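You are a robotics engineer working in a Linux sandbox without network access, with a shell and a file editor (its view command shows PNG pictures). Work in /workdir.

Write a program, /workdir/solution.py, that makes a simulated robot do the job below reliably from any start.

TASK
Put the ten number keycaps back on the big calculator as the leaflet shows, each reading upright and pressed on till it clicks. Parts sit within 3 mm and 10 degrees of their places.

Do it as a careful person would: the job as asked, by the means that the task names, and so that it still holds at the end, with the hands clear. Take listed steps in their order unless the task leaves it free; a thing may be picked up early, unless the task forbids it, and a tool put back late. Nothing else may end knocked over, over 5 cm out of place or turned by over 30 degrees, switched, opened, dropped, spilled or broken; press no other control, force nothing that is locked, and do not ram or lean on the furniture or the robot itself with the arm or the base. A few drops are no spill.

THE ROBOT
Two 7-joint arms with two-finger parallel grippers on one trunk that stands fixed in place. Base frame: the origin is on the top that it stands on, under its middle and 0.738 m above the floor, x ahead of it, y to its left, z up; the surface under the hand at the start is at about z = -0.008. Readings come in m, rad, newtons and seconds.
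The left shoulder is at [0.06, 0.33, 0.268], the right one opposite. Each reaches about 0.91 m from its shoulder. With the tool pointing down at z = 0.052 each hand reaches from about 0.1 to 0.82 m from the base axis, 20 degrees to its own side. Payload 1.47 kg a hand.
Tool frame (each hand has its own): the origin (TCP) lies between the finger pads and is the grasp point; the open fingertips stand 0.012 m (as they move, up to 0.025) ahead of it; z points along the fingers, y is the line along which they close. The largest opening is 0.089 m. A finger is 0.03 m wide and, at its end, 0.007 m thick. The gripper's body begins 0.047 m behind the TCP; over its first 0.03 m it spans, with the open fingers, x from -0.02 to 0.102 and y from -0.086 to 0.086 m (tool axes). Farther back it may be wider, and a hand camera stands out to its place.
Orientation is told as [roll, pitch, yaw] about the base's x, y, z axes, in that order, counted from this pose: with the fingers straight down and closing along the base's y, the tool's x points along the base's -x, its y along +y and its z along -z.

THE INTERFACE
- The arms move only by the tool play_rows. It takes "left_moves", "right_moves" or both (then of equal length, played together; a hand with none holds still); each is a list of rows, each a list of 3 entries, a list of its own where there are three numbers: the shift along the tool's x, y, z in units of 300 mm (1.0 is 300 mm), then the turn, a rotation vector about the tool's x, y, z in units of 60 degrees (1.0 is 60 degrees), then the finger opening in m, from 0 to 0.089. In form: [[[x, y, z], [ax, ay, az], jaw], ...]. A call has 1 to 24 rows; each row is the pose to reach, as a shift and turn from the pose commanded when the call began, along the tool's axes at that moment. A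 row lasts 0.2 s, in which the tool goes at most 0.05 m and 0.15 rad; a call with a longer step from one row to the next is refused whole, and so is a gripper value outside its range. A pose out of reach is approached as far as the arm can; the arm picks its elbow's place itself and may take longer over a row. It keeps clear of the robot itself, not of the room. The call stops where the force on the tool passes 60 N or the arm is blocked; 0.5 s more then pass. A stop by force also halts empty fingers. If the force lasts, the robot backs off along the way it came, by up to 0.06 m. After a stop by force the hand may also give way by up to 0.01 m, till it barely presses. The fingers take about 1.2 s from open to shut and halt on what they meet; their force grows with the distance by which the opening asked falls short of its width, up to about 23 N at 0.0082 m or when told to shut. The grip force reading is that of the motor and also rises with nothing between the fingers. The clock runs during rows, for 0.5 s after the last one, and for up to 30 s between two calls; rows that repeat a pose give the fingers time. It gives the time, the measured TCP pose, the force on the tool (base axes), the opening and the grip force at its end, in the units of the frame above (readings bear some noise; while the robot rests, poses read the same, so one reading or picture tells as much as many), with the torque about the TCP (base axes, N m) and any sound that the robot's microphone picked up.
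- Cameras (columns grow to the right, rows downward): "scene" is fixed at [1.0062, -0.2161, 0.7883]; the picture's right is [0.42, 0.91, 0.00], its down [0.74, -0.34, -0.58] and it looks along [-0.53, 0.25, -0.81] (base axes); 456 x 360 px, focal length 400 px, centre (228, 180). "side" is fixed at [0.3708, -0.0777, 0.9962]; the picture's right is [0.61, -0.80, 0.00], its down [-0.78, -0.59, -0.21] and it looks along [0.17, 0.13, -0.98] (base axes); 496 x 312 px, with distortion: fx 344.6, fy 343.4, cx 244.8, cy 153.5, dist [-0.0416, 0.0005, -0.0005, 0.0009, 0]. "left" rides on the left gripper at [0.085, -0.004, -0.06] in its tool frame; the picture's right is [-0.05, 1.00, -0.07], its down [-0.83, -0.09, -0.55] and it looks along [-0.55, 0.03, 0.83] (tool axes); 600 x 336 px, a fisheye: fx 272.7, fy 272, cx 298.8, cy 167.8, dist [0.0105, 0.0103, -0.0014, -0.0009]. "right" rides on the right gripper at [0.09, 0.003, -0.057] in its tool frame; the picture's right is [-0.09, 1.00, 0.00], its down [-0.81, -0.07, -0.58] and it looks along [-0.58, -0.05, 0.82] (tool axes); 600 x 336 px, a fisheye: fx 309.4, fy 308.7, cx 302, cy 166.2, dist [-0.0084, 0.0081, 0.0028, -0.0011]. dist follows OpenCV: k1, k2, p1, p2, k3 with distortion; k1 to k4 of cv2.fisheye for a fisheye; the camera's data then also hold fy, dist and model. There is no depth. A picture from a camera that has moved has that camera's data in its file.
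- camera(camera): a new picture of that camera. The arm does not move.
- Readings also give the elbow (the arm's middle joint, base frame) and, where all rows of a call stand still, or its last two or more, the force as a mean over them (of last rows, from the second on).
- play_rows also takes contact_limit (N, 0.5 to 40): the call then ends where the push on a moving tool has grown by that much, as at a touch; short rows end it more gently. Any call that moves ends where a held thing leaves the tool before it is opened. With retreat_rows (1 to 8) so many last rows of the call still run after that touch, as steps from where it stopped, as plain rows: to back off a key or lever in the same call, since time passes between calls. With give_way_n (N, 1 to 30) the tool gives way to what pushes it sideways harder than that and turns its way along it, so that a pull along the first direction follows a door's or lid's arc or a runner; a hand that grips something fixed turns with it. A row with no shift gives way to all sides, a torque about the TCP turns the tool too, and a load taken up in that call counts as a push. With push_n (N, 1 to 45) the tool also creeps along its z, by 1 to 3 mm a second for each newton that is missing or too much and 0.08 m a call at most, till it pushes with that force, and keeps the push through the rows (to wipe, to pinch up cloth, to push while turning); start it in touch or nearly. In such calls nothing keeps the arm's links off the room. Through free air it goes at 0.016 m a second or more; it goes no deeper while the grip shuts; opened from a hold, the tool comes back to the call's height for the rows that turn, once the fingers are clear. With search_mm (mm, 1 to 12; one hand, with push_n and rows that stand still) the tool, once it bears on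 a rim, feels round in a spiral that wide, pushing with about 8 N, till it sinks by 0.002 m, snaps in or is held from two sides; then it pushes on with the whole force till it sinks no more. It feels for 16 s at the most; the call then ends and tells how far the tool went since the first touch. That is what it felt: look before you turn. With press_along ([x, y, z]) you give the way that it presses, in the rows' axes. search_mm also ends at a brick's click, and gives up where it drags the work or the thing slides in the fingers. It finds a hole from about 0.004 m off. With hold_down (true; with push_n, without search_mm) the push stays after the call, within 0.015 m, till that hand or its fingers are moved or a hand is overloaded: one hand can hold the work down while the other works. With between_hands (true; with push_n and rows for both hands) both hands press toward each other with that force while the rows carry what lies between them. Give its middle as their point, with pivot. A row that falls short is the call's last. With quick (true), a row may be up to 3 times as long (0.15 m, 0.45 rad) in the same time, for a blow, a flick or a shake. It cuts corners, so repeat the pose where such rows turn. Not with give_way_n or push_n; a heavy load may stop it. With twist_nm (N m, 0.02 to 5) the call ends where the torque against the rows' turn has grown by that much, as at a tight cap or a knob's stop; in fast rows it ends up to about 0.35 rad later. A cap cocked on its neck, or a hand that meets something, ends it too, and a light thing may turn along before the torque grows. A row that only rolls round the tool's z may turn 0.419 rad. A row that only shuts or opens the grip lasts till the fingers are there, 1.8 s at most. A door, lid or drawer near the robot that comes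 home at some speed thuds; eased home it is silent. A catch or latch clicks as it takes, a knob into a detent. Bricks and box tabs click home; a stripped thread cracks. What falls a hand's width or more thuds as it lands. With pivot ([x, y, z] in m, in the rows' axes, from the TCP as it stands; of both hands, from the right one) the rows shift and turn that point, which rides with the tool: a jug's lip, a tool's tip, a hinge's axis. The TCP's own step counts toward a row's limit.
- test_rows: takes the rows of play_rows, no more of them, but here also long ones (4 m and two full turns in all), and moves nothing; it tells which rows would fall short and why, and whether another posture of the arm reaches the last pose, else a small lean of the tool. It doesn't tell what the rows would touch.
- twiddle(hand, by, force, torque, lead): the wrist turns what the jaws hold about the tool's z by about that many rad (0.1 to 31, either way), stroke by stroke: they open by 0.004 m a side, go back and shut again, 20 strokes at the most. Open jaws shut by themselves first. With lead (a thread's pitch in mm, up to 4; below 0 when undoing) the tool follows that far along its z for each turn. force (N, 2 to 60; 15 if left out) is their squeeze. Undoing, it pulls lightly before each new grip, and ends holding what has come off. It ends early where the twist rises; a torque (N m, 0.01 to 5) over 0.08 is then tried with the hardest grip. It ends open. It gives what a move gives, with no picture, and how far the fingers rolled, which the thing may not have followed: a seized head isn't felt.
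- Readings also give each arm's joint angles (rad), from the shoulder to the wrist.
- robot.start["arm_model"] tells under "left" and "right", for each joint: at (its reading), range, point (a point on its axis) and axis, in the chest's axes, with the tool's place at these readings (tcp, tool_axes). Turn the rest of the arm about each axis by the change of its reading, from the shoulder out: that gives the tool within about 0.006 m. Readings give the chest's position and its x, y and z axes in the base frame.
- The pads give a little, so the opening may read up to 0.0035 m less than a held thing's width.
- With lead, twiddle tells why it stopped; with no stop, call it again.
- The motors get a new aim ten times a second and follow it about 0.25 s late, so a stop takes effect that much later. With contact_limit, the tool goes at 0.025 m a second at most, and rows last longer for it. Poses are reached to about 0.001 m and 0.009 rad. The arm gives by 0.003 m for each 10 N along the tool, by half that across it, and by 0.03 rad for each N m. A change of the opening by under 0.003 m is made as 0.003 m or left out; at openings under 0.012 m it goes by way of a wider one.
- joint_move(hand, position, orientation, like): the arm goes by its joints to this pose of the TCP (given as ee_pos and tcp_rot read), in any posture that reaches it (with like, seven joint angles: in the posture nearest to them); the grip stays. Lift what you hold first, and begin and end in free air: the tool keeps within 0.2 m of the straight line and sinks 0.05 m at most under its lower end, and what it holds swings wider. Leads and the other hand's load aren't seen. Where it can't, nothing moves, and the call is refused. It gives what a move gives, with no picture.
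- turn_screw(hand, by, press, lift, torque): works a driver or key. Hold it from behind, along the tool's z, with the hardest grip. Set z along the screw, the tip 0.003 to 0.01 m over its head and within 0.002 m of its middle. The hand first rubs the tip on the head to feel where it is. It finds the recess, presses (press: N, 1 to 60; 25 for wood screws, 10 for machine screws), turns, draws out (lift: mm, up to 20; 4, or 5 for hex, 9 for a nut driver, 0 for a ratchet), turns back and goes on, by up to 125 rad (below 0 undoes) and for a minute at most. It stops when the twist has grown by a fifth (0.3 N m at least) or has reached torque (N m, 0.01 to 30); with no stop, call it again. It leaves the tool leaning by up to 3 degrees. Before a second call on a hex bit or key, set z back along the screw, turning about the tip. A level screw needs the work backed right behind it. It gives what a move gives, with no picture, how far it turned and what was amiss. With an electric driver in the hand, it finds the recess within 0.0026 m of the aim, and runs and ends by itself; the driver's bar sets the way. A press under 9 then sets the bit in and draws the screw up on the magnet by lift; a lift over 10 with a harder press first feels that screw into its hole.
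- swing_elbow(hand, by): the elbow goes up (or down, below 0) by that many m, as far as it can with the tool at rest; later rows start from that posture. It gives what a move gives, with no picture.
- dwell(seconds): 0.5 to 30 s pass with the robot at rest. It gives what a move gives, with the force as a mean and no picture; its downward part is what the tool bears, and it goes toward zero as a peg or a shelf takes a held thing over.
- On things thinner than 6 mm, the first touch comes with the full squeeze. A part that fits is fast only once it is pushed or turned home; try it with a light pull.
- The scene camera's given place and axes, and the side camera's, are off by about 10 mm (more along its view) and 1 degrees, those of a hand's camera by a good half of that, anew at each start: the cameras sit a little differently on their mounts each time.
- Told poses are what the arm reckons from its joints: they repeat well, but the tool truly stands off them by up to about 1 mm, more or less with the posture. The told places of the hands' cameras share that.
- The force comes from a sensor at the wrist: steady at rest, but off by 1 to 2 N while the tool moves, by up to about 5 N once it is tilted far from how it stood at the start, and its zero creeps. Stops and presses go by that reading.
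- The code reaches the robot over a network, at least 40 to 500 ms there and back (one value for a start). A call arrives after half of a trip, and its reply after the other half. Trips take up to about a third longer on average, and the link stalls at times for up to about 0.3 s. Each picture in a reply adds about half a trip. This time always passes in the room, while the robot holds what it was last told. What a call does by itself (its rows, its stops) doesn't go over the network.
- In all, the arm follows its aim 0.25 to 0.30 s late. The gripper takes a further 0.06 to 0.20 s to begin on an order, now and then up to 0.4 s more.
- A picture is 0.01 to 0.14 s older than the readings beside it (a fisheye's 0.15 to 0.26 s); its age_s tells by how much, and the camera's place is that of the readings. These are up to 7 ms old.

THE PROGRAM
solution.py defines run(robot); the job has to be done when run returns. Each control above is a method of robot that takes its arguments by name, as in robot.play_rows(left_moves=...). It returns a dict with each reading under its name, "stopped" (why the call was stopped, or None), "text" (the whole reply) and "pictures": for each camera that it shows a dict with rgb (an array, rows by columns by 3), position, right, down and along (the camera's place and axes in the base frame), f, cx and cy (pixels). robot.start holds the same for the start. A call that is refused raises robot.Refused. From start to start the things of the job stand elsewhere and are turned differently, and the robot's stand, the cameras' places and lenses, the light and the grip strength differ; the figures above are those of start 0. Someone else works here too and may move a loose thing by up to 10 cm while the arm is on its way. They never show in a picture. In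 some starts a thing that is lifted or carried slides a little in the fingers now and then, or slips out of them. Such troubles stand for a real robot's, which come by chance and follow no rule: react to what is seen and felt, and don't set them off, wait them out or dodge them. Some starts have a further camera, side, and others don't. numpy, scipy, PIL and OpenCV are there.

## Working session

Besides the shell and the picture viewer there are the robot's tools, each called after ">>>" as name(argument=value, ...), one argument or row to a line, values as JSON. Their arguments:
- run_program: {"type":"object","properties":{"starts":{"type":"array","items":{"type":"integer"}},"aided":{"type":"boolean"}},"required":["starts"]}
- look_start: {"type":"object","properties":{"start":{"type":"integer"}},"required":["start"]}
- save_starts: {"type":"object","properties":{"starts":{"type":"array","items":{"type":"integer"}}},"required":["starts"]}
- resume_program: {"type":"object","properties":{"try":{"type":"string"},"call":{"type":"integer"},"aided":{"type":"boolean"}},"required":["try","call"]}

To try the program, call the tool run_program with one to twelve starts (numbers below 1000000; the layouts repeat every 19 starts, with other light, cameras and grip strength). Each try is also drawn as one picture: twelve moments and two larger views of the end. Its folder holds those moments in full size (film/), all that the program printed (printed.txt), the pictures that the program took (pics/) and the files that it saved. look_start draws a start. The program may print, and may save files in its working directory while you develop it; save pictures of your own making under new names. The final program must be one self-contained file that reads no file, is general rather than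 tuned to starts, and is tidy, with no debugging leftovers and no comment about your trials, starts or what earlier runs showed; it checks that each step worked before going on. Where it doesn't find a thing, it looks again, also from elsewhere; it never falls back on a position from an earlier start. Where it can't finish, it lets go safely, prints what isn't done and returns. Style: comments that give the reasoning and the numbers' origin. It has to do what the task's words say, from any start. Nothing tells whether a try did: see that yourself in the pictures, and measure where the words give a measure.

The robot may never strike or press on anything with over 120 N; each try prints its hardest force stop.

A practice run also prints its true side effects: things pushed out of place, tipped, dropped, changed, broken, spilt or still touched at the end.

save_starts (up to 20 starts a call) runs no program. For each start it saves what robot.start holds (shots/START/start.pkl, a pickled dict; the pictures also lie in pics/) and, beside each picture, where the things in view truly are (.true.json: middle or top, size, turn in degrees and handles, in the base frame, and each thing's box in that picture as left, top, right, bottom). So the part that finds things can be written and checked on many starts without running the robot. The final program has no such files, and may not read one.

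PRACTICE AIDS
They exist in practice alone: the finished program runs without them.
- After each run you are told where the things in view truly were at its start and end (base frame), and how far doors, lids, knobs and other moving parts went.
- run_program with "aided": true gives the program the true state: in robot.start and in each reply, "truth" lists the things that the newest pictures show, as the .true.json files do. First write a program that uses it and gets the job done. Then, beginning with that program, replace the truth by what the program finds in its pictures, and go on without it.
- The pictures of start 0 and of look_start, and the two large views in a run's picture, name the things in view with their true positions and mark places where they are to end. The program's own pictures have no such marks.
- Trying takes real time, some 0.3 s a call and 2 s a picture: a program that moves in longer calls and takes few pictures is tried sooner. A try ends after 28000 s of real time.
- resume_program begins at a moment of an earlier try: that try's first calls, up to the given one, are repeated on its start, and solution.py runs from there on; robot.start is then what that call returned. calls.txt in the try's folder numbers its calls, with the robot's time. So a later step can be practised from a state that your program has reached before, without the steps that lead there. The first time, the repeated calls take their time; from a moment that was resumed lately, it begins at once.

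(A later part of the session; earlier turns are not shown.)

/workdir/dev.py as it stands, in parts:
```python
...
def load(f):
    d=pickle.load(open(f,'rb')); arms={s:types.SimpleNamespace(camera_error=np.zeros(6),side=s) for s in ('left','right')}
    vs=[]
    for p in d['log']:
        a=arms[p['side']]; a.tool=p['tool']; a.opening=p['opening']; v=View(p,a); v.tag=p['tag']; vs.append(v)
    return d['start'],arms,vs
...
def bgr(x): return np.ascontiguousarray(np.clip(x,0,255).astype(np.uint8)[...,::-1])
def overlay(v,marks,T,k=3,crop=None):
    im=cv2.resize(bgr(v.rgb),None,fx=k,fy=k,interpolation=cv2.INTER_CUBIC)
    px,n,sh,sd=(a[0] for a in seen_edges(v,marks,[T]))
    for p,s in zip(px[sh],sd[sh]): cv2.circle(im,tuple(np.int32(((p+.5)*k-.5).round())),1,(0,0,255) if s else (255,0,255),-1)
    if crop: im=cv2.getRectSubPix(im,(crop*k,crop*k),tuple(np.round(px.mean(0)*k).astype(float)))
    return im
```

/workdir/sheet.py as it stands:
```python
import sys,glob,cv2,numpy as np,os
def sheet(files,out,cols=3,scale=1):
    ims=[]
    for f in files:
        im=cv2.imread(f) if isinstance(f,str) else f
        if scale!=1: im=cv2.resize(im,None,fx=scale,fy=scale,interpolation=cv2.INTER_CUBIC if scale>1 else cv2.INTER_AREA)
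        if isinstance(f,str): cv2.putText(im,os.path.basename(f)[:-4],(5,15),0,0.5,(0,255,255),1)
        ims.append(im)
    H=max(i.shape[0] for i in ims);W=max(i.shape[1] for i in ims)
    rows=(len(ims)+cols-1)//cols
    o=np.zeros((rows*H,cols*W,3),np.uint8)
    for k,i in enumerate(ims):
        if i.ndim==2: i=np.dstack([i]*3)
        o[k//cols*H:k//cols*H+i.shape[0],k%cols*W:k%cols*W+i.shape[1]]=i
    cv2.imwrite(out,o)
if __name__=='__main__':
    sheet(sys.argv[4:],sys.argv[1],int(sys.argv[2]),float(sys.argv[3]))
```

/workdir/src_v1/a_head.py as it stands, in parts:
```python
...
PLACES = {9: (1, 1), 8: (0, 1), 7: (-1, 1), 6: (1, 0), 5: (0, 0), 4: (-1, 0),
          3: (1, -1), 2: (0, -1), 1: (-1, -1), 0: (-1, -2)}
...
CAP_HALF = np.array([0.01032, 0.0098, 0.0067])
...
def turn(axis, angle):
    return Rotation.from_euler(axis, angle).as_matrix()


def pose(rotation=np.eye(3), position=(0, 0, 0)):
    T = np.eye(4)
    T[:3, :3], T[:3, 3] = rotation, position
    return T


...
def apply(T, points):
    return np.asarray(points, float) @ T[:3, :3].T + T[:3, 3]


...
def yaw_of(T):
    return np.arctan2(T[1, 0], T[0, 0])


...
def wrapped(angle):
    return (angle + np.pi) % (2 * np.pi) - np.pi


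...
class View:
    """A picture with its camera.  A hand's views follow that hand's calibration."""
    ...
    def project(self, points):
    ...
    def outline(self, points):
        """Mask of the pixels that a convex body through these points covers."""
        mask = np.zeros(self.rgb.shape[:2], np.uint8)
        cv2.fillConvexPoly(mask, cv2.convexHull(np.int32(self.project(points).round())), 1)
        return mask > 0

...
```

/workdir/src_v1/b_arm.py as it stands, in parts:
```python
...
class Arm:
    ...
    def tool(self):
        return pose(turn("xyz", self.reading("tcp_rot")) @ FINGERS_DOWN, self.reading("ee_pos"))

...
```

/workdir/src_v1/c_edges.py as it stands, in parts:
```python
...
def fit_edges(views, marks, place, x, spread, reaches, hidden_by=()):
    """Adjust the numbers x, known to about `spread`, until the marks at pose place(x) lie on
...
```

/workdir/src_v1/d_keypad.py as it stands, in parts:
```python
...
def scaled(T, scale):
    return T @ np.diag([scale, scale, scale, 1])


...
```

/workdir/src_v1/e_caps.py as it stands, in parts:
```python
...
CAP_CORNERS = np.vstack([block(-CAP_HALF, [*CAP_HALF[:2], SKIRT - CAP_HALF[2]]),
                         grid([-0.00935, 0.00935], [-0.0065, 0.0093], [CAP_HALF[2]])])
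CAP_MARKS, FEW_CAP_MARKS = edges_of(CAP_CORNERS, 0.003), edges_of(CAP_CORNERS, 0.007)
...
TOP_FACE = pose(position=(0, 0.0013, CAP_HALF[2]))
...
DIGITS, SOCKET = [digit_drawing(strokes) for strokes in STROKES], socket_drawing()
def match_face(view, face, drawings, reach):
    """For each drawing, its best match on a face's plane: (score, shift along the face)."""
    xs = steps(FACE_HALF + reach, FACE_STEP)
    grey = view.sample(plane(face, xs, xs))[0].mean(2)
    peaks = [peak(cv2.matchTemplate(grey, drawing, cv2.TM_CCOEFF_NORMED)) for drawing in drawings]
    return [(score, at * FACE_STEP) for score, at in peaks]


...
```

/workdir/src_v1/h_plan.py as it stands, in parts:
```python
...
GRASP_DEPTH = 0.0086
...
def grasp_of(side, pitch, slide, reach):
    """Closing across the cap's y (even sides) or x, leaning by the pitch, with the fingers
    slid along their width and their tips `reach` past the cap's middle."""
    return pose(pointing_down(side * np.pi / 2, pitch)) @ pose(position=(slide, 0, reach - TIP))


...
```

```bash
cd /workdir && cat dev.py && cat > probe_noise.py <<'E'
import numpy as np
def run(robot):
    def go(rows, **k):
        r = robot.play_rows(right_moves=[[[x/0.3,y/0.3,z/0.3],[0,0,0],0.03] for x,y,z in rows], **k)
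        return np.r_[np.array(r['right_ee_pos'])*1000, np.degrees(r['right_tcp_rot']), r['time_s']]
    np.set_printoptions(precision=2, suppress=True, linewidth=200)
    p0 = go([(0,0,0.02)]*6)
    print('start', robot.start['right_ee_pos'], p0)
    print('zero'); 
    for i in range(4): print(go([(0,0,0)]*2)-p0)
    print('downup')
    for i in range(6): print(go([(0,0,0.008)])-p0, go([(0,0,-0.008)])-p0)
    print('downup contact')
    for i in range(6): print(go([(0,0,0.001*k) for k in range(1,9)], contact_limit=8)-p0, go([(0,0,-0.008)], contact_limit=8)-p0)
    print('tiny')
    for i in range(8): print(go([(0,0.0003,0)])-p0)
    for i in range(8): print(go([(0,0,0.001)])-p0)
    print('back-forth in one call')
    for i in range(6): print(go([(0,0,0.008),(0,0,0),(0,0,0)])-p0)
E
cp probe_noise.py solution.py
```

```text
import glob,pickle,types,time,sys
exec(compile(''.join(open(f).read() for f in sorted(glob.glob('/workdir/src/[a-y]_*.py'))),'/workdir/all.py','exec'))
open('/workdir/all.py','w').write(''.join(open(f).read() for f in sorted(glob.glob('/workdir/src/[a-y]_*.py'))))
from sheet import sheet
np.set_printoptions(precision=3,suppress=True,linewidth=170)
DATA=sorted(glob.glob('/workdir/runs/01[34]_*/log.pkl'))
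DIG=[4,9,1,6,0,7,2,5,8,3]
def load(f):
    d=pickle.load(open(f,'rb')); arms={s:types.SimpleNamespace(camera_error=np.zeros(6),side=s) for s in ('left','right')}
    vs=[]
    for p in d['log']:
        a=arms[p['side']]; a.tool=p['tool']; a.opening=p['opening']; v=View(p,a); v.tag=p['tag']; vs.append(v)
    return d['start'],arms,vs
def true_keypad(truth):
    c=[t for t in truth if 'big desk' in t['name']][0]; s=(c['size'][0]+c['size'][1])/(.171+.206)
    return level(*c['centre'][:2],c['foot_top_z'][0],np.radians(c['yaw']))@pose(position=(0,-.0248*s,0)),s
def bgr(x): return np.ascontiguousarray(np.clip(x,0,255).astype(np.uint8)[...,::-1])
def overlay(v,marks,T,k=3,crop=None):
    im=cv2.resize(bgr(v.rgb),None,fx=k,fy=k,interpolation=cv2.INTER_CUBIC)
    px,n,sh,sd=(a[0] for a in seen_edges(v,marks,[T]))
    for p,s in zip(px[sh],sd[sh]): cv2.circle(im,tuple(np.int32(((p+.5)*k-.5).round())),1,(0,0,255) if s else (255,0,255),-1)
    if crop: im=cv2.getRectSubPix(im,(crop*k,crop*k),tuple(np.round(px.mean(0)*k).astype(float)))
    return im
```

>>> run_program(
  starts=[1],
  aided=true,
)

```text
start 1: the program ran to its end; ended at 62 s after 51 calls; force stops 0; side effects: none; picture: runs/016_start1/film.png
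truly, at the start (base frame, m): big desk calculator middle [0.339, 0.096, 0.026], turned -98.0 degrees; number keycap middle [0.302, 0.284, 0.008], turned 176.0 degrees; number keycap middle [0.297, 0.337, 0.008], turned -35.0 degrees; number keycap middle [0.402, 0.252, 0.008], turned 2.0 degrees; number keycap middle [0.349, 0.328, 0.008], turned -66.0 degrees; number keycap middle [0.333, 0.456, 0.008], turned -113.0 degrees; number keycap middle [0.231, -0.088, 0.008], turned -91.0 degrees; number keycap middle [0.207, -0.172, 0.008], turned 52.0 degrees; number keycap middle [0.332, -0.07, 0.008], turned -43.0 degrees; number keycap middle [0.272, -0.108, 0.008], turned 105.0 degrees; number keycap middle [0.24, -0.24, 0.008], turned 67.0 degrees; blue keycap tray middle [0.37, 0.345, 0.003], turned -95.0 degrees; brown keycap tray middle [0.292, -0.157, 0.003], turned -97.0 degrees; calculator leaflet middle [0.597, 0.082, 0.129], turned -102.0 degrees
truly, at the end (base frame, m): big desk calculator middle [0.339, 0.096, 0.026], turned -98.0 degrees; number keycap middle [0.302, 0.284, 0.008], turned 176.0 degrees; number keycap middle [0.297, 0.337, 0.008], turned -35.0 degrees; number keycap middle [0.402, 0.252, 0.008], turned 2.0 degrees; number keycap middle [0.349, 0.328, 0.008], turned -66.0 degrees; number keycap middle [0.333, 0.456, 0.008], turned -113.0 degrees; number keycap middle [0.231, -0.088, 0.008], turned -91.0 degrees; number keycap middle [0.207, -0.172, 0.008], turned 52.0 degrees; number keycap middle [0.332, -0.07, 0.008], turned -43.0 degrees; number keycap middle [0.272, -0.108, 0.008], turned 105.0 degrees; number keycap middle [0.24, -0.24, 0.008], turned 67.0 degrees; brown keycap tray middle [0.292, -0.157, 0.003], turned -97.0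 degrees; calculator leaflet middle [0.597, 0.082, 0.129], turned -102.0 degrees; blue keycap tray middle [0.37, 0.345, 0.003], turned -95.0 degrees
start [0.3869, -0.0611, 0.3064] [387.1  -61.5  286.3   -0.11   0.17   0.     1.9 ]
zero
[ 0.   0.  -0.1  0.   0.   0.   1.1]
[ 0.   0.  -0.1  0.   0.   0.   2.3]
[ 0.   0.1 -0.1  0.   0.   0.   3.4]
[0.  0.  0.  0.  0.  0.  4.6]
downup
[ 0.2  0.1 -8.1  0.   0.   0.   5.5] [-0.1  0.1 -0.4  0.   0.   0.   6.5]
[-0.5  0.3 -8.   0.   0.   0.   7.4] [-0.3  0.   0.2  0.   0.   0.   8.4]
[ 0.2  0.2 -7.6  0.   0.   0.   9.3] [-0.2  0.3  0.2  0.   0.   0.  10.3]
[ 0.2  0.3 -8.1  0.   0.   0.  11.3] [ 0.   0.1 -0.1  0.   0.   0.  12.2]
[-0.8  0.3 -7.7  0.   0.   0.  13.2] [-0.3  0.3  0.3  0.   0.   0.  14.1]
[-0.2   0.2  -8.4  -0.06  0.11  0.   15.1 ] [-0.6  0.3 -0.2  0.   0.   0.  16. ]
downup contact
[-0.4  0.  -8.   0.   0.   0.  18.4] [-0.3  0.2  0.4  0.   0.   0.  19.5]
[ 0.1  0.6 -8.1  0.   0.   0.  21.8] [ 0.   0.5  0.2  0.   0.   0.  22.9]
[-0.3  0.2 -8.4  0.   0.   0.  25.2] [ 0.   0.5  0.4  0.   0.   0.  26.3]
[-0.3  0.4 -7.6  0.   0.   0.  28.7] [-0.5  0.4 -0.1  0.   0.   0.  29.8]
[-0.1  0.6 -8.   0.   0.   0.  32.1] [-0.3  0.5  0.4  0.   0.   0.  33.2]
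[-0.2  0.5 -8.4  0.   0.   0.  35.6] [-0.1  0.6  0.4  0.   0.   0.  36.6]
tiny
[ 0.   0.7  0.2  0.   0.   0.  37.6]
[ 0.   0.7  0.2  0.   0.   0.  38.5]
[ 0.   0.7  0.2  0.   0.   0.  39.5]
[-0.4  1.8  0.2  0.   0.   0.  40.4]
[-0.4  1.7  0.2  0.   0.   0.  41.4]
[-0.3  1.7  0.2  0.   0.   0.  42.3]
[-0.6  2.8  0.3  0.   0.   0.  43.3]
[-0.5  2.7  0.2  0.   0.   0.  44.2]
[-0.3  2.5 -1.   0.   0.   0.  45.2]
[-0.5  2.4 -2.1  0.   0.   0.  46.2]
[-0.6  2.5 -3.   0.   0.   0.  47.1]
[-0.5  2.7 -4.1  0.   0.   0.  48.1]
[-0.6  2.7 -5.2  0.   0.   0.  49. ]
[-0.7  2.6 -6.3  0.   0.   0.  50. ]
[-0.6  2.7 -6.2  0.   0.   0.  50.9]
[-0.4  2.6 -7.7  0.   0.   0.  51.9]
back-forth in one call
[-0.6  2.6 -7.8  0.   0.   0.  53.2]
[-0.4  2.8 -7.7  0.   0.   0.  54.6]
[-0.5  2.7 -7.6  0.   0.   0.  56. ]
[-0.4  2.5 -8.4  0.   0.   0.  57.3]
[-0.4  2.6 -7.9  0.   0.   0.  58.7]
[-0.5  2.4 -7.9  0.   0.   0.  60. ]
```

```bash
cd /workdir && cat >> dev.py <<'E'

def load2(run):
    d=pickle.load(open(f'/workdir/runs/{run}/log.pkl','rb'))
    arms={s:types.SimpleNamespace(camera_error=d['err'][s],side=s) for s in ('left','right')}
    vs=[]
    for p in d['log']:
        a=arms[p['side']]; a.tool=p['tool']; a.opening=p['opening']; p['rgb']=cv2.imdecode(p['rgb'],1); v=View(p,a); v.p=p; vs.append(v)
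    return d,arms,vs
E
cat > t13.py <<'E'
from dev import *
ims=[]
for run in sys.argv[1:]:
    d,arms,vs=load2(run); s=d['desk']['scale']
    for i,v in enumerate(vs):
        if 0.014<v.p['opening']<0.023:
            if len(ims)==0: cv2.imwrite('v/a.png',cv2.resize(bgr(v.rgb),None,fx=2,fy=2,interpolation=cv2.INTER_CUBIC)); print(v.p['truth'][:3])
            c=v.project(apply(v.tool,[0,0,.023]))
            ims.append(cv2.resize(cv2.getRectSubPix(bgr(v.rgb),(90,90),tuple(c)),None,fx=3,fy=3,interpolation=cv2.INTER_CUBIC))
ims=ims[:15]
cv2.imwrite('v/b.png',np.vstack([np.hstack(ims[k:k+5]) for k in range(0,15,5)]))
E
python3 t13.py 015_start2 015_start1
```

```text
[{'name': 'big desk calculator', 'centre': [0.314, 0.022, 0.026], 'size': [0.166, 0.2, 0.056], 'yaw': -95.0, 'tilt': 0, 'foot_top_z': [-0.002, 0.054]}, {'name': 'number keycap', 'centre': [0.229, 0.187, 0.009], 'size': [0.02, 0.019, 0.013], 'yaw': 136.0, 'tilt': 0, 'foot_top_z': [0.002, 0.015]}, {'name': 'number keycap', 'centre': [0.313, -0.005, 0.057], 'size': [0.02, 0.019, 0.013], 'yaw': -95.0, 'tilt': 0, 'foot_top_z': [0.05, 0.064]}]
```

View /workdir/v/a.png

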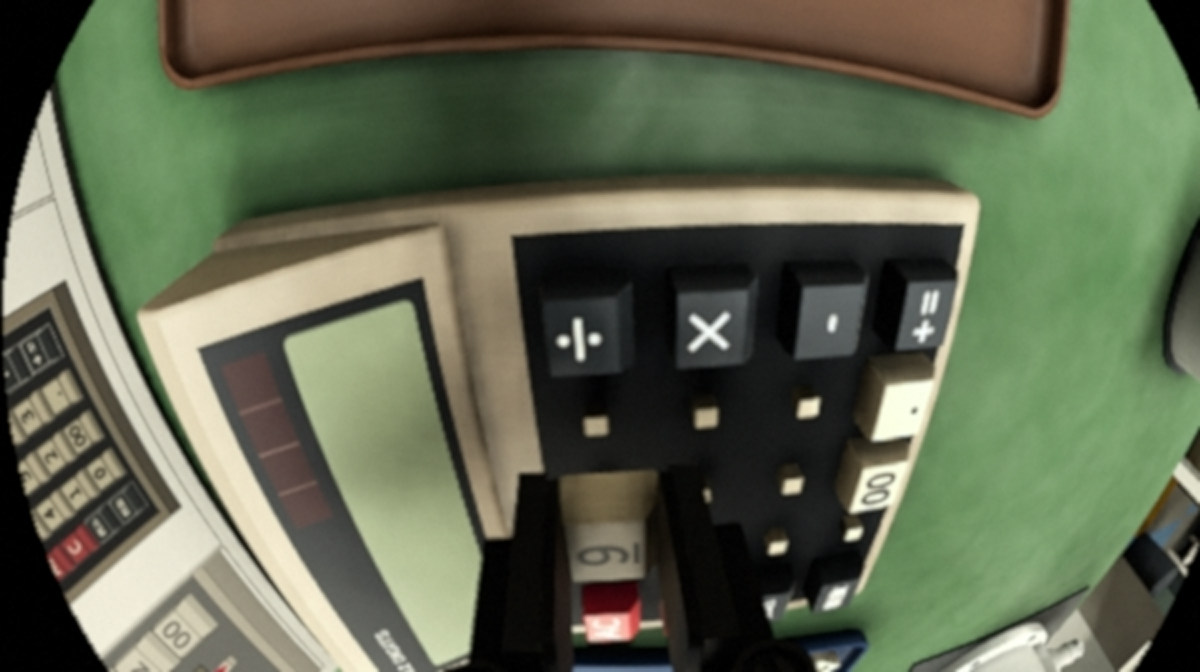

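View /workdir/v/b.png

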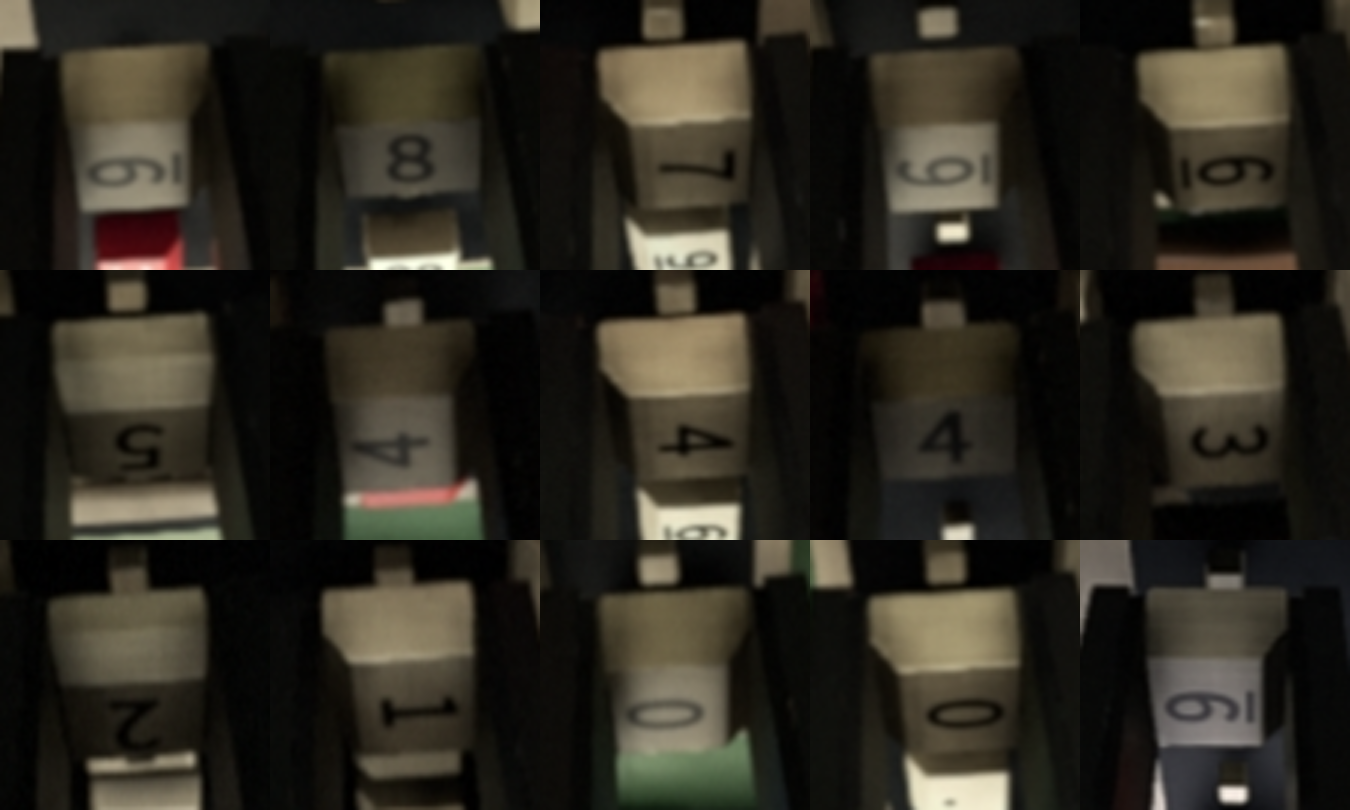

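```bash
cd /workdir && cat > t13.py <<'E'
from dev import *
ims=[]
for run in sys.argv[1:]:
    d,arms,vs=load2(run); s=d['desk']['scale']
    for i,v in enumerate(vs):
        if 0.014<v.p['opening']<0.023:
            tr=v.p['truth']; t=min([t for t in tr if 'number' in t['name']],key=lambda t:np.linalg.norm(t['centre']-apply(v.tool,[0,0,.023])))
            side=int(round(wrapped(yaw_of(v.tool)-np.pi-np.radians(t['yaw']))/(np.pi/2)))%4
            held=v.tool@np.linalg.inv(grasp_of(side,0,0,GRASP_DEPTH-CAP_HALF[2]))
            dig=[k for k in PLACES if k not in v.p['filled']][0]
            v.valid[v.outline(apply(held,CAP_CORNERS*1.3))]=1
            G=np.linalg.inv(v.tool)@held
            def place(x): return scaled(v.tool@pose(turn('y',x[3])@G[:3,:3],G[:3,3]+x[:3]),s)
            x,sh=fit_edges([v],CAP_MARKS,place,np.zeros(4),[.002,.001,.0003,.01],(5,3,2))
            x2,sh2=fit_edges([v],CAP_MARKS,place,x,[.003,.002,.003,.2],(3,2,2))
            sc,at=match_face(v,place(x)@TOP_FACE,[DIGITS[dig]],0.003)[0]
            print(i,v.arm.side[0],dig,side,'true',(apply(np.linalg.inv(v.tool),t['centre'])*1e3-[0,0,23]).round(1),'fit',(x*1e3).round(1),round(sh,2),'free',(x2*1e3).round(1),round(sh2,2),'digit %.2f'%sc,(at*1e3).round(1))
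            ims.append(overlay(v,CAP_MARKS,place(x),3,90))
ims=ims[:15]
cv2.imwrite('v/b.png',np.vstack([np.hstack(ims[k:k+5]) for k in range(0,15,5)]))
E
python3 t13.py 015_start2 015_start1
```

```text
41 l 9 2 true [-0.8  1.1  0.2] fit [-0.   0.7  0.3 -0.1] 0.56 free [ -1.6   0.6   1.6 -26.1] 0.75 digit 0.70 [-0.3 -0.1]
43 l 8 3 true [-2.   0.1  0.1] fit [ 0.5 -0.   0.1  1. ] 0.63 free [-0.2  0.   0.8 11.5] 0.61 digit 0.88 [ 0.4 -0. ]
45 l 7 0 true [-0.1 -0.7 -0.2] fit [0.5 0.3 0.1 6.1] 0.67 free [-0.   0.4  0.7 24.8] 0.77 digit 0.85 [0.  0.1]
47 l 6 2 true [-2.3  0.7  0.9] fit [-0.2  0.5  0.2  1.3] 0.52 free [ -2.9   0.5   2.5 -13.3] 0.67 digit 0.67 [-0.1 -0.1]
52 l 6 0 true [-0.6 -0.9  0.7] fit [-0.2  0.2  0.   2.8] 0.56 free [-0.3  0.2  0.2 11.1] 0.65 digit 0.86 [-0.2  0.2]
54 l 5 1 true [ 0.8  0.  -0.5] fit [0.5 0.  0.1 4.2] 0.65 free [ -0.9   0.1   2.1 117.8] 0.75 digit 0.84 [-0.3 -0. ]
60 r 4 2 true [-0.6 -0.1 -0.9] fit [-1.4 -0.1  0.1  0.1] 0.73 free [-2.5 -0.1  1.3  0.2] 0.75 digit 0.67 [-0.8 -0. ]
65 l 4 0 true [-1.2 -1.2  0. ] fit [-0.   0.2  0.2  5.5] 0.62 free [-0.8  0.3  1.1 28.6] 0.75 digit 0.86 [-0.   0.1]
70 r 4 3 true [-0.8 -0.5  0.2] fit [-1.3 -0.1  0.1  0.7] 0.49 free [-2.9 -0.1  2.  28.9] 0.56 digit 0.85 [-0.2 -0.4]
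76 r 3 0 true [-0.6  0.2  0.1] fit [-0.3 -0.3  0.1  4.1] 0.71 free [-0.5 -0.3  0.3 42.1] 0.79 digit 0.80 [ 0.3 -0.1]
82 r 2 1 true [ 0.   0.2 -0.7] fit [-0.6 -0.4  0.   3. ] 0.49 free [-1.  -0.5  0.7 82. ] 0.61 digit 0.78 [-0.1  0.4]
84 r 1 0 true [ 0.6  0.4 -0.1] fit [-0.  -0.4  0.   4.8] 0.79 free [-0.3 -0.4  0.6 46.4] 0.81 digit 0.78 [0.2 0. ]
86 l 0 2 true [-2.   0.8 -0.3] fit [-0.6  0.5  0.1 -0.2] 0.48 free [-2.5  0.3  2.2 -1.7] 0.56 digit 0.54 [-0.1  0.1]
91 l 0 0 true [-0.9 -1.   0.2] fit [-0.9  0.2  0.1  4.5] 0.67 free [-2.3  0.3  1.9 54.6] 0.75 digit 0.83 [-0.1  0.1]
37 l 9 2 true [ 0.9  0.3 -0.8] fit [0.8 0.2 0.2 1.7] 0.58 free [ -2.7   0.3   3.3 -18.5] 0.94 digit 0.85 [-0.4 -0.4]
39 l 8 3 true [-1.3  0.7 -0.1] fit [0.1 0.  0.1 4.5] 0.6 free [-1.5  0.   1.7 18.5] 0.62 digit 0.84 [ 0.6 -0.2]
44 r 8 1 true [-0.   0.4 -1.1] fit [-0.9  0.1  0.1  6.1] 0.77 free [-1.4  0.1  0.9 57.8] 0.85 digit 0.91 [0. 0.]
46 l 7 2 true [ 0.4 -0.2 -0.7] fit [0.1 0.2 0.3 2.4] 0.67 free [ -2.1   0.3   2.4 -55.4] 0.79 digit 0.79 [ 0.  -0.3]
48 l 6 2 true [-0.9  0.5 -0.1] fit [0.2 0.3 0.1 4. ] 0.65 free [-2.6  0.5  2.7 -0.7] 0.73 digit 0.78 [ 0.  -0.4]
50 r 5 0 true [-0.  -0.6 -0. ] fit [-0.5 -0.5  0.2  2.5] 0.6 free [-2.  -0.6  2.1 42.7] 0.82 digit 0.87 [-0.1  0. ]
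52 r 4 0 true [-0.4 -0.5 -0.2] fit [-0.3 -0.1  0.1 -2.3] 0.63 free [-1.9 -0.2  2.1 34.9] 0.79 digit 0.87 [-0.   0.1]
54 l 3 0 true [-0.  -0.2 -0.4] fit [ 1.   0.1  0.2 -1.2] 0.53 free [-1.3  0.2  2.7 11.1] 0.72 digit 0.89 [-0.2  0.4]
56 l 2 1 true [ 0.7 -0.5 -0.1] fit [1.  0.  0.1 0.4] 0.6 free [-1.5  0.2  3.1 55. ] 0.83 digit 0.90 [-0.4 -0.4]
58 l 1 2 true [ 0.4  0.4 -0.5] fit [ 0.5 -0.   0.1 -2.2] 0.5 free [ -2.4   0.1   3.3 -19.9] 0.83 digit 0.76 [ 0.1 -0.4]
60 l 0 0 true [ 1.5 -0.5  0.5] fit [ 2.   0.3  0.3 -0.7] 0.53 free [-0.8  0.1  3.6 38.2] 0.81 digit 0.86 [-0.3  0.2]
```

View /workdir/v/b.png

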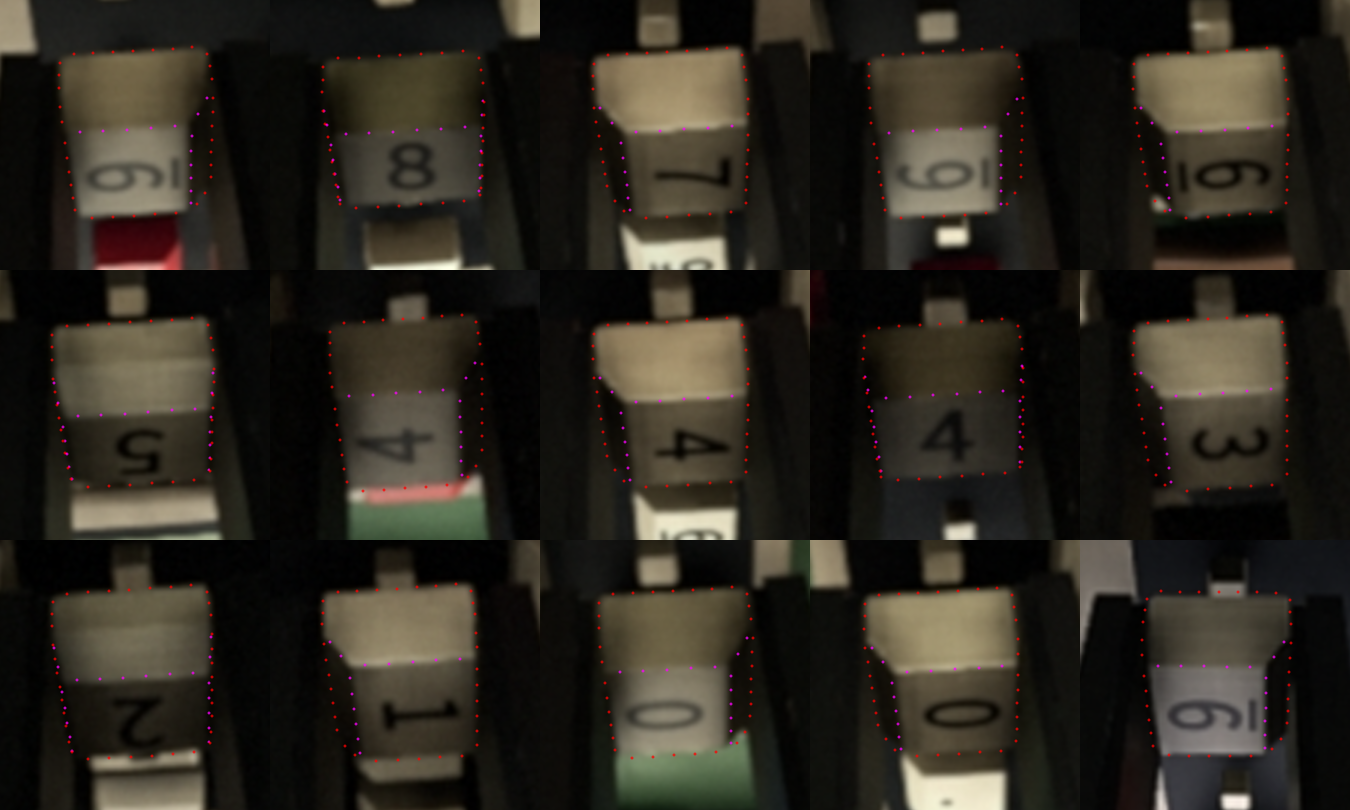

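```bash
cd /workdir && grep -h -E "REFUSED|REACH" runs/015_start*/trace.txt | sed -E 's/ +/ /g; s/joint_move it found no way there; nothing moved//' | cut -c1-150; grep -h "transfer  -> True" runs/015_start*/trace.txt | sed -E 's/ +/ /g' | python3 -c "
import sys,re
for l in sys.stdin:
    m=re.search(r'True (\w+) T\[(.*?)\]y(.*?)\[(.*?)\]',l); q=list(map(float,m[4].split())); p=list(map(float,m[2].split()))
    s=1 if m[1]=='left' else -1
    if q[3]<1.2 or -s*p[1]>190: print(m[1],p,m[3],q)
"; python3 -c "
import pickle,numpy as np
d=pickle.load(open('shots/1/start.pkl','rb')); m=d['arm_model']['right']; print(np.round(m['range'],2).tolist()); print(np.round(m['point'],3).tolist(), m['at'])
for i in range(20): print(np.round(pickle.load(open(f'shots/{i}/start.pkl','rb'))['arm_model']['right']['point'][0],3),end='')"
```

```text
[ 73 121s v 18] REFUSED  right [0.299 0.35 0.13 ] [ 1.23 1.25 0. 0.35 -0. 1.52 -2.43]
[ 74 123s v 18] REFUSED  right [0.299 0.35 0.2 ] [ 1.23 1.16 0. 0.34 -0. 1.63 -2.43]
[ 75 123s v 18] REACH right hand o row 1 (row 1: the arm is stretched; short by 0.02 m and 0.0 rad)
[ 75 125s v 18] REFUSED  right [0.299 0.35 0.28 ] [ 1.23 1.07 0. 0.29 -0. 1.75 -2.43]
[ 76 125s v 18] REACH right hand o row 1 (row 1: the arm is stretched; short by 0.031 m and 0.0 rad)
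[ 76 126s v 18] REFUSED  right [0.299 0.35 0.38 ] [ 1.23 0.97 0. 0.24 -0. 1.87 -2.43]
[ 77 126s v 18] REACH right hand o row 1 (row 1: the arm is stretched; short by 0.033 m and 0.0 rad)
[ 77 127s v 18] REFUSED  right [0.299 0.35 0.45 ] [ 1.23 0.89 0. 0.24 0. 1.93 -2.43]
[ 78 127s v 18] REACH right hand o row 1 (row 1: the arm is stretched; short by 0.025 m and 0.0 rad)
[ 79 129s v 18] REACH right hand o row 1 (row 1: the arm is stretched; short by 0.03 m and 0.0 rad)
[ 170 259s v 36] REFUSED  right [0.297 0.337 0.28 ] [ 1.23 0.88 0. 0.64 0. 1.6 -1.33]
[ 170 259s v 36] REFUSED  right [0.297 0.337 0.38 ] [ 1.23 0.74 0. 0.64 0. 1.7 -1.33]
[ 171 260s v 36] REFUSED  right [0.297 0.337 0.45 ] [ 1.23 0.66 -0. 0.64 0. 1.76 -1.33]
[ 171 260s v 36] REFUSED  right [0.297 0.337 0.28 ] [1.23 0.88 0. 0.64 0. 1.6 1.81]
[ 171 260s v 36] REFUSED  right [0.297 0.337 0.38 ] [1.23 0.75 0. 0.64 0. 1.7 1.81]
[ 171 260s v 36] REFUSED  right [0.297 0.337 0.45 ] [1.23 0.66 0. 0.64 0. 1.76 1.81]
[ 306 479s v 47] REFUSED  right [0.35 0.328 0.28 ] [ 1.16 1.04 0. 0.35 -0. 1.71 -0.84]
[ 306 479s v 47] REFUSED  right [0.35 0.328 0.38 ] [ 1.16 0.91 0. 0.35 -0. 1.8 -0.84]
[ 307 481s v 47] REFUSED  right [0.35 0.328 0.45 ] [ 1.16 0.83 0. 0.35 0. 1.84 -0.84]
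[ 456 720s v 57] REFUSED  right [0.401 0.252 0.28 ] [ 1.04 0.99 0. 0.4 0. 1.75 -2.15]
[ 456 720s v 57] REFUSED  right [0.401 0.252 0.38 ] [ 1.04 0.94 0. 0.24 0. 1.93 -2.15]
[ 457 722s v 57] REFUSED  right [0.401 0.252 0.45 ] [ 1.04 0.85 -0. 0.24 0. 1.99 -2.15]
[ 281 456s v 46] REFUSED  right [0.309 0.312 0.28 ] [ 1.2 1.16 -0. 0.09 0. 1.86 2.28]
[ 281 456s v 46] REFUSED  right [0.309 0.312 0.38 ] [ 1.2 1.02 -0. 0.09 0. 1.96 2.28]
[ 282 458s v 46] REFUSED  right [0.309 0.312 0.45 ] [ 1.2 0.94 -0. 0.09 0. 2.02 2.28]
[ 282 458s v 46] REFUSED  right [0.309 0.312 0.28 ] [ 1.2 1.16 -0. 0.09 0. 1.86 -0.87]
[ 282 458s v 46] REFUSED  right [0.309 0.312 0.38 ] [ 1.2 1.02 -0. 0.09 0. 1.96 -0.87]
[ 282 458s v 46] REFUSED  right [0.309 0.312 0.45 ] [ 1.2 0.94 -0. 0.09 0. 2.02 -0.87]
[ 313 522s v 50] REFUSED  right [0.305 0.312 0.28 ] [ 1.21 1.12 -0. 0.16 0. 1.84 0.16]
[ 313 522s v 50] REFUSED  right [0.305 0.312 0.38 ] [ 1.21 1.04 -0. 0.05 0. 1.96 0.16]
[ 313 522s v 50] REFUSED  right [0.305 0.312 0.45 ] [ 1.21 0.96 -0. 0.05 0. 2.01 0.16]
[ 319 534s v 51] REFUSED  right [0.31 0.312 0.28 ] [ 1.2 1.16 -0. 0.09 0. 1.86 -2.47]
[ 319 534s v 51] REFUSED  right [0.31 0.312 0.38 ] [ 1.2 1.03 -0. 0.09 0. 1.96 -2.47]
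[ 319 534s v 51] REFUSED  right [0.31 0.312 0.45 ] [ 1.2 0.94 -0. 0.09 0. 2.02 -2.47]
[ 516 873s v 71] REACH left hand ou row 1 (row 1: the arm would meet the other arm; short by 0.028 m and 0.0 rad)
[ 574 979s v 77] REFUSED  left [ 0.191 -0.227 0.2 ] [1.34 0.36 0. 1.65 0. 1.13 1.85]
[ 574 979s v 77] REFUSED  left [ 0.191 -0.227 0.28 ] [ 1.34 0.33 0. 1.46 -0. 1.34 1.85]
[ 576 985s v 77] REACH left hand ou row 2 (row 2: the arm would meet the other arm; short by 0.031 m and 0.0 rad)
[ 576 986s v 77] REFUSED  left [ 0.188 -0.229 0.2 ] [ 1.34 0.37 0. 1.64 -0. 1.13 0.29]
[ 576 986s v 77] REFUSED  left [ 0.188 -0.229 0.28 ] [ 1.34 0.34 0. 1.46 -0. 1.35 0.29]
[ 577 989s v 77] REFUSED  left [ 0.188 -0.229 0.38 ] [ 1.34 0.4 0. 1.07 -0. 1.67 0.29]
[ 578 989s v 77] REACH left hand ou row 2 (row 2: the arm is stretched; short by 0.01 m and 0.0 rad)
[ 578 991s v 77] REFUSED  left [ 0.188 -0.229 0.45 ] [ 1.34 0.74 0. 0.29 -0. 2.1 0.29]
right [520.5, 26.3, 426.8] 120.0 [0.4, 0.5, 0.1, 1.0, 0.5, 1.7, -1.6]
right [377.4, 303.0, 318.5] 90.0 [1.0, 0.4, 0.1, 1.4, 0.3, 0.8, -0.7]
right [359.6, 278.2, 74.2] 90.0 [0.8, 0.7, 0.3, 1.8, 0.5, 0.2, -1.0]
right [337.8, 338.7, 90.7] 180.0 [1.3, 1.0, -0.0, 0.9, -0.2, 1.1, -1.8]
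right [345.6, 321.3, 74.2] 150.0 [0.9, 1.1, 0.2, 0.8, 0.4, 1.2, -1.8]
left [283.5, -230.9, 76.7] -150.0 [0.9, 0.7, 0.2, 1.6, 0.6, 1.0, -2.0]
left [237.5, -215.4, 86.3] 60.0 [1.1, 0.4, 0.1, 2.0, 0.3, 0.6, 2.0]
right [302.5, 284.1, 70.5] -2.9 [1.2, 0.8, -0.0, 1.3, 0.0, 1.0, 1.2]
left [240.5, -240.1, 69.8] -112.4 [1.2, 0.6, 0.0, 1.7, -0.0, 0.9, -0.7]
right [329.9, 252.5, 320.2] 120.0 [0.9, 0.4, 0.1, 1.5, 0.5, 1.1, -1.3]
right [285.5, 236.0, 75.1] 120.0 [0.8, 0.5, 0.3, 1.9, 0.8, 0.5, -1.7]
right [265.1, 270.8, 88.8] 120.0 [1.2, 0.7, -0.0, 1.4, 0.0, 1.0, -0.9]
right [338.0, 303.6, 75.1] 90.0 [0.9, 0.7, 0.3, 1.7, 0.4, 0.2, -0.9]
right [329.8, 335.0, 87.1] -150.0 [1.2, 0.9, -0.0, 1.2, -0.2, 0.9, -2.3]
right [344.5, 286.4, 75.1] 150.0 [0.8, 1.0, 0.2, 1.1, 0.5, 1.1, -1.9]
right [309.2, 307.7, 88.8] 150.0 [1.2, 0.9, 0.0, 1.1, -0.0, 1.2, -1.4]
left [188.9, -215.0, 95.0] 30.0 [1.2, 0.4, 0.1, 1.9, 0.3, 0.8, 1.6]
left [364.6, -241.1, 94.3] 180.0 [1.0, 0.7, 0.1, 1.4, -0.0, 1.0, -2.0]
left [294.3, -299.0, 73.9] -150.0 [0.9, 0.9, 0.2, 1.3, 0.5, 1.1, -1.8]
left [255.3, -312.8, 94.3] -120.0 [1.2, 0.8, 0.1, 1.2, -0.1, 1.1, -0.8]
right [266.1, 273.8, 72.2] -32.0 [1.2, 0.7, 0.0, 1.4, -0.0, 1.0, 1.8]
right [240.8, 237.5, 330.6] 60.0 [1.2, 0.0, 0.1, 2.0, -0.2, 0.6, 0.4]
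right [324.8, 200.2, 75.1] 60.0 [1.2, 0.4, -0.1, 2.2, -0.1, -0.1, 0.2]
right [345.9, 237.9, 88.8] 30.0 [1.1, 0.7, 0.0, 1.4, -0.0, 1.0, 0.6]
left [351.6, -230.6, 71.9] -138.9 [1.1, 0.7, 0.0, 1.5, -0.0, 0.9, -1.3]
right [239.2, 198.4, 70.3] 46.1 [1.2, 0.5, 0.0, 1.9, -0.0, 0.8, 0.4]
right [238.4, 199.8, 321.5] 30.0 [1.4, -0.0, -0.0, 2.0, -0.6, 0.9, 1.2]
right [223.3, 192.7, 75.1] 30.0 [1.6, 0.4, -0.3, 2.2, -1.0, 0.4, 1.8]
right [260.1, 215.2, 88.8] -0.0 [1.2, 0.5, 0.0, 1.7, -0.0, 0.9, 1.2]
right [264.0, 211.2, 72.3] 119.3 [1.2, 0.5, 0.0, 1.8, -0.0, 0.8, -0.8]
right [260.5, 206.5, 88.8] 120.0 [1.2, 0.5, 0.0, 1.8, -0.0, 0.9, -0.9]
right [267.8, 207.5, 88.8] 180.0 [1.1, 0.5, 0.1, 1.8, -0.0, 0.9, -1.9]
right [264.6, 210.8, 71.8] -150.9 [1.2, 0.5, 0.1, 1.8, -0.0, 0.8, -2.4]
left [252.8, -317.6, 70.4] 12.5 [1.2, 0.9, 0.1, 1.1, 0.2, 1.1, 1.3]
left [272.6, -225.0, 318.8] -60.0 [1.2, 0.0, 0.1, 2.0, -0.2, 0.6, 0.3]
left [267.7, -255.5, 73.9] -60.0 [1.5, 0.5, -0.3, 2.1, -0.3, -0.0, 0.5]
left [298.2, -295.0, 94.3] -90.0 [1.2, 0.8, 0.0, 1.2, -0.0, 1.1, -0.4]
left [199.6, -222.3, 71.6] 29.4 [1.2, 0.5, 0.1, 1.9, 0.3, 0.8, 1.5]
left [270.8, -204.1, 94.3] -90.0 [1.2, 0.5, 0.0, 1.8, -0.0, 0.9, -0.4]
[[-3.05, 3.05], [-2.02, 2.06], [-3.05, 3.05], [-0.05, 3.16], [-3.05, 3.05], [-1.66, 3.11], [-3.05, 3.05]]
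[[0.06, -0.33, 0.0], [0.06, -0.33, 0.0], [0.015, -0.362, 0.288], [0.055, -0.329, 0.298], [0.328, -0.109, 0.285], [0.328, -0.109, 0.285], [0.387, -0.061, 0.188]] [0.61366, -0.18954, 0.06754, 2.01778, 0.01344, 1.31353, -2.46493]
[ 0.06 -0.33  0.  ][ 0.06 -0.33  0.  ][ 0.06 -0.33  0.  ][ 0.06 -0.33  0.  ][ 0.06 -0.33  0.  ][ 0.06 -0.33  0.  ][ 0.06 -0.33  0.  ][ 0.06 -0.33  0.  ][ 0.06 -0.33  0.  ][ 0.06 -0.33  0.  ][ 0.06 -0.33  0.  ][ 0.06 -0.33  0.  ][ 0.06 -0.33  0.  ][ 0.06 -0.33  0.  ][ 0.06 -0.33  0.  ][ 0.06 -0.33  0.  ][ 0.06 -0.33  0.  ][ 0.06 -0.33  0.  ][ 0.06 -0.33  0.  ][ 0.06 -0.33  0.  ]
```

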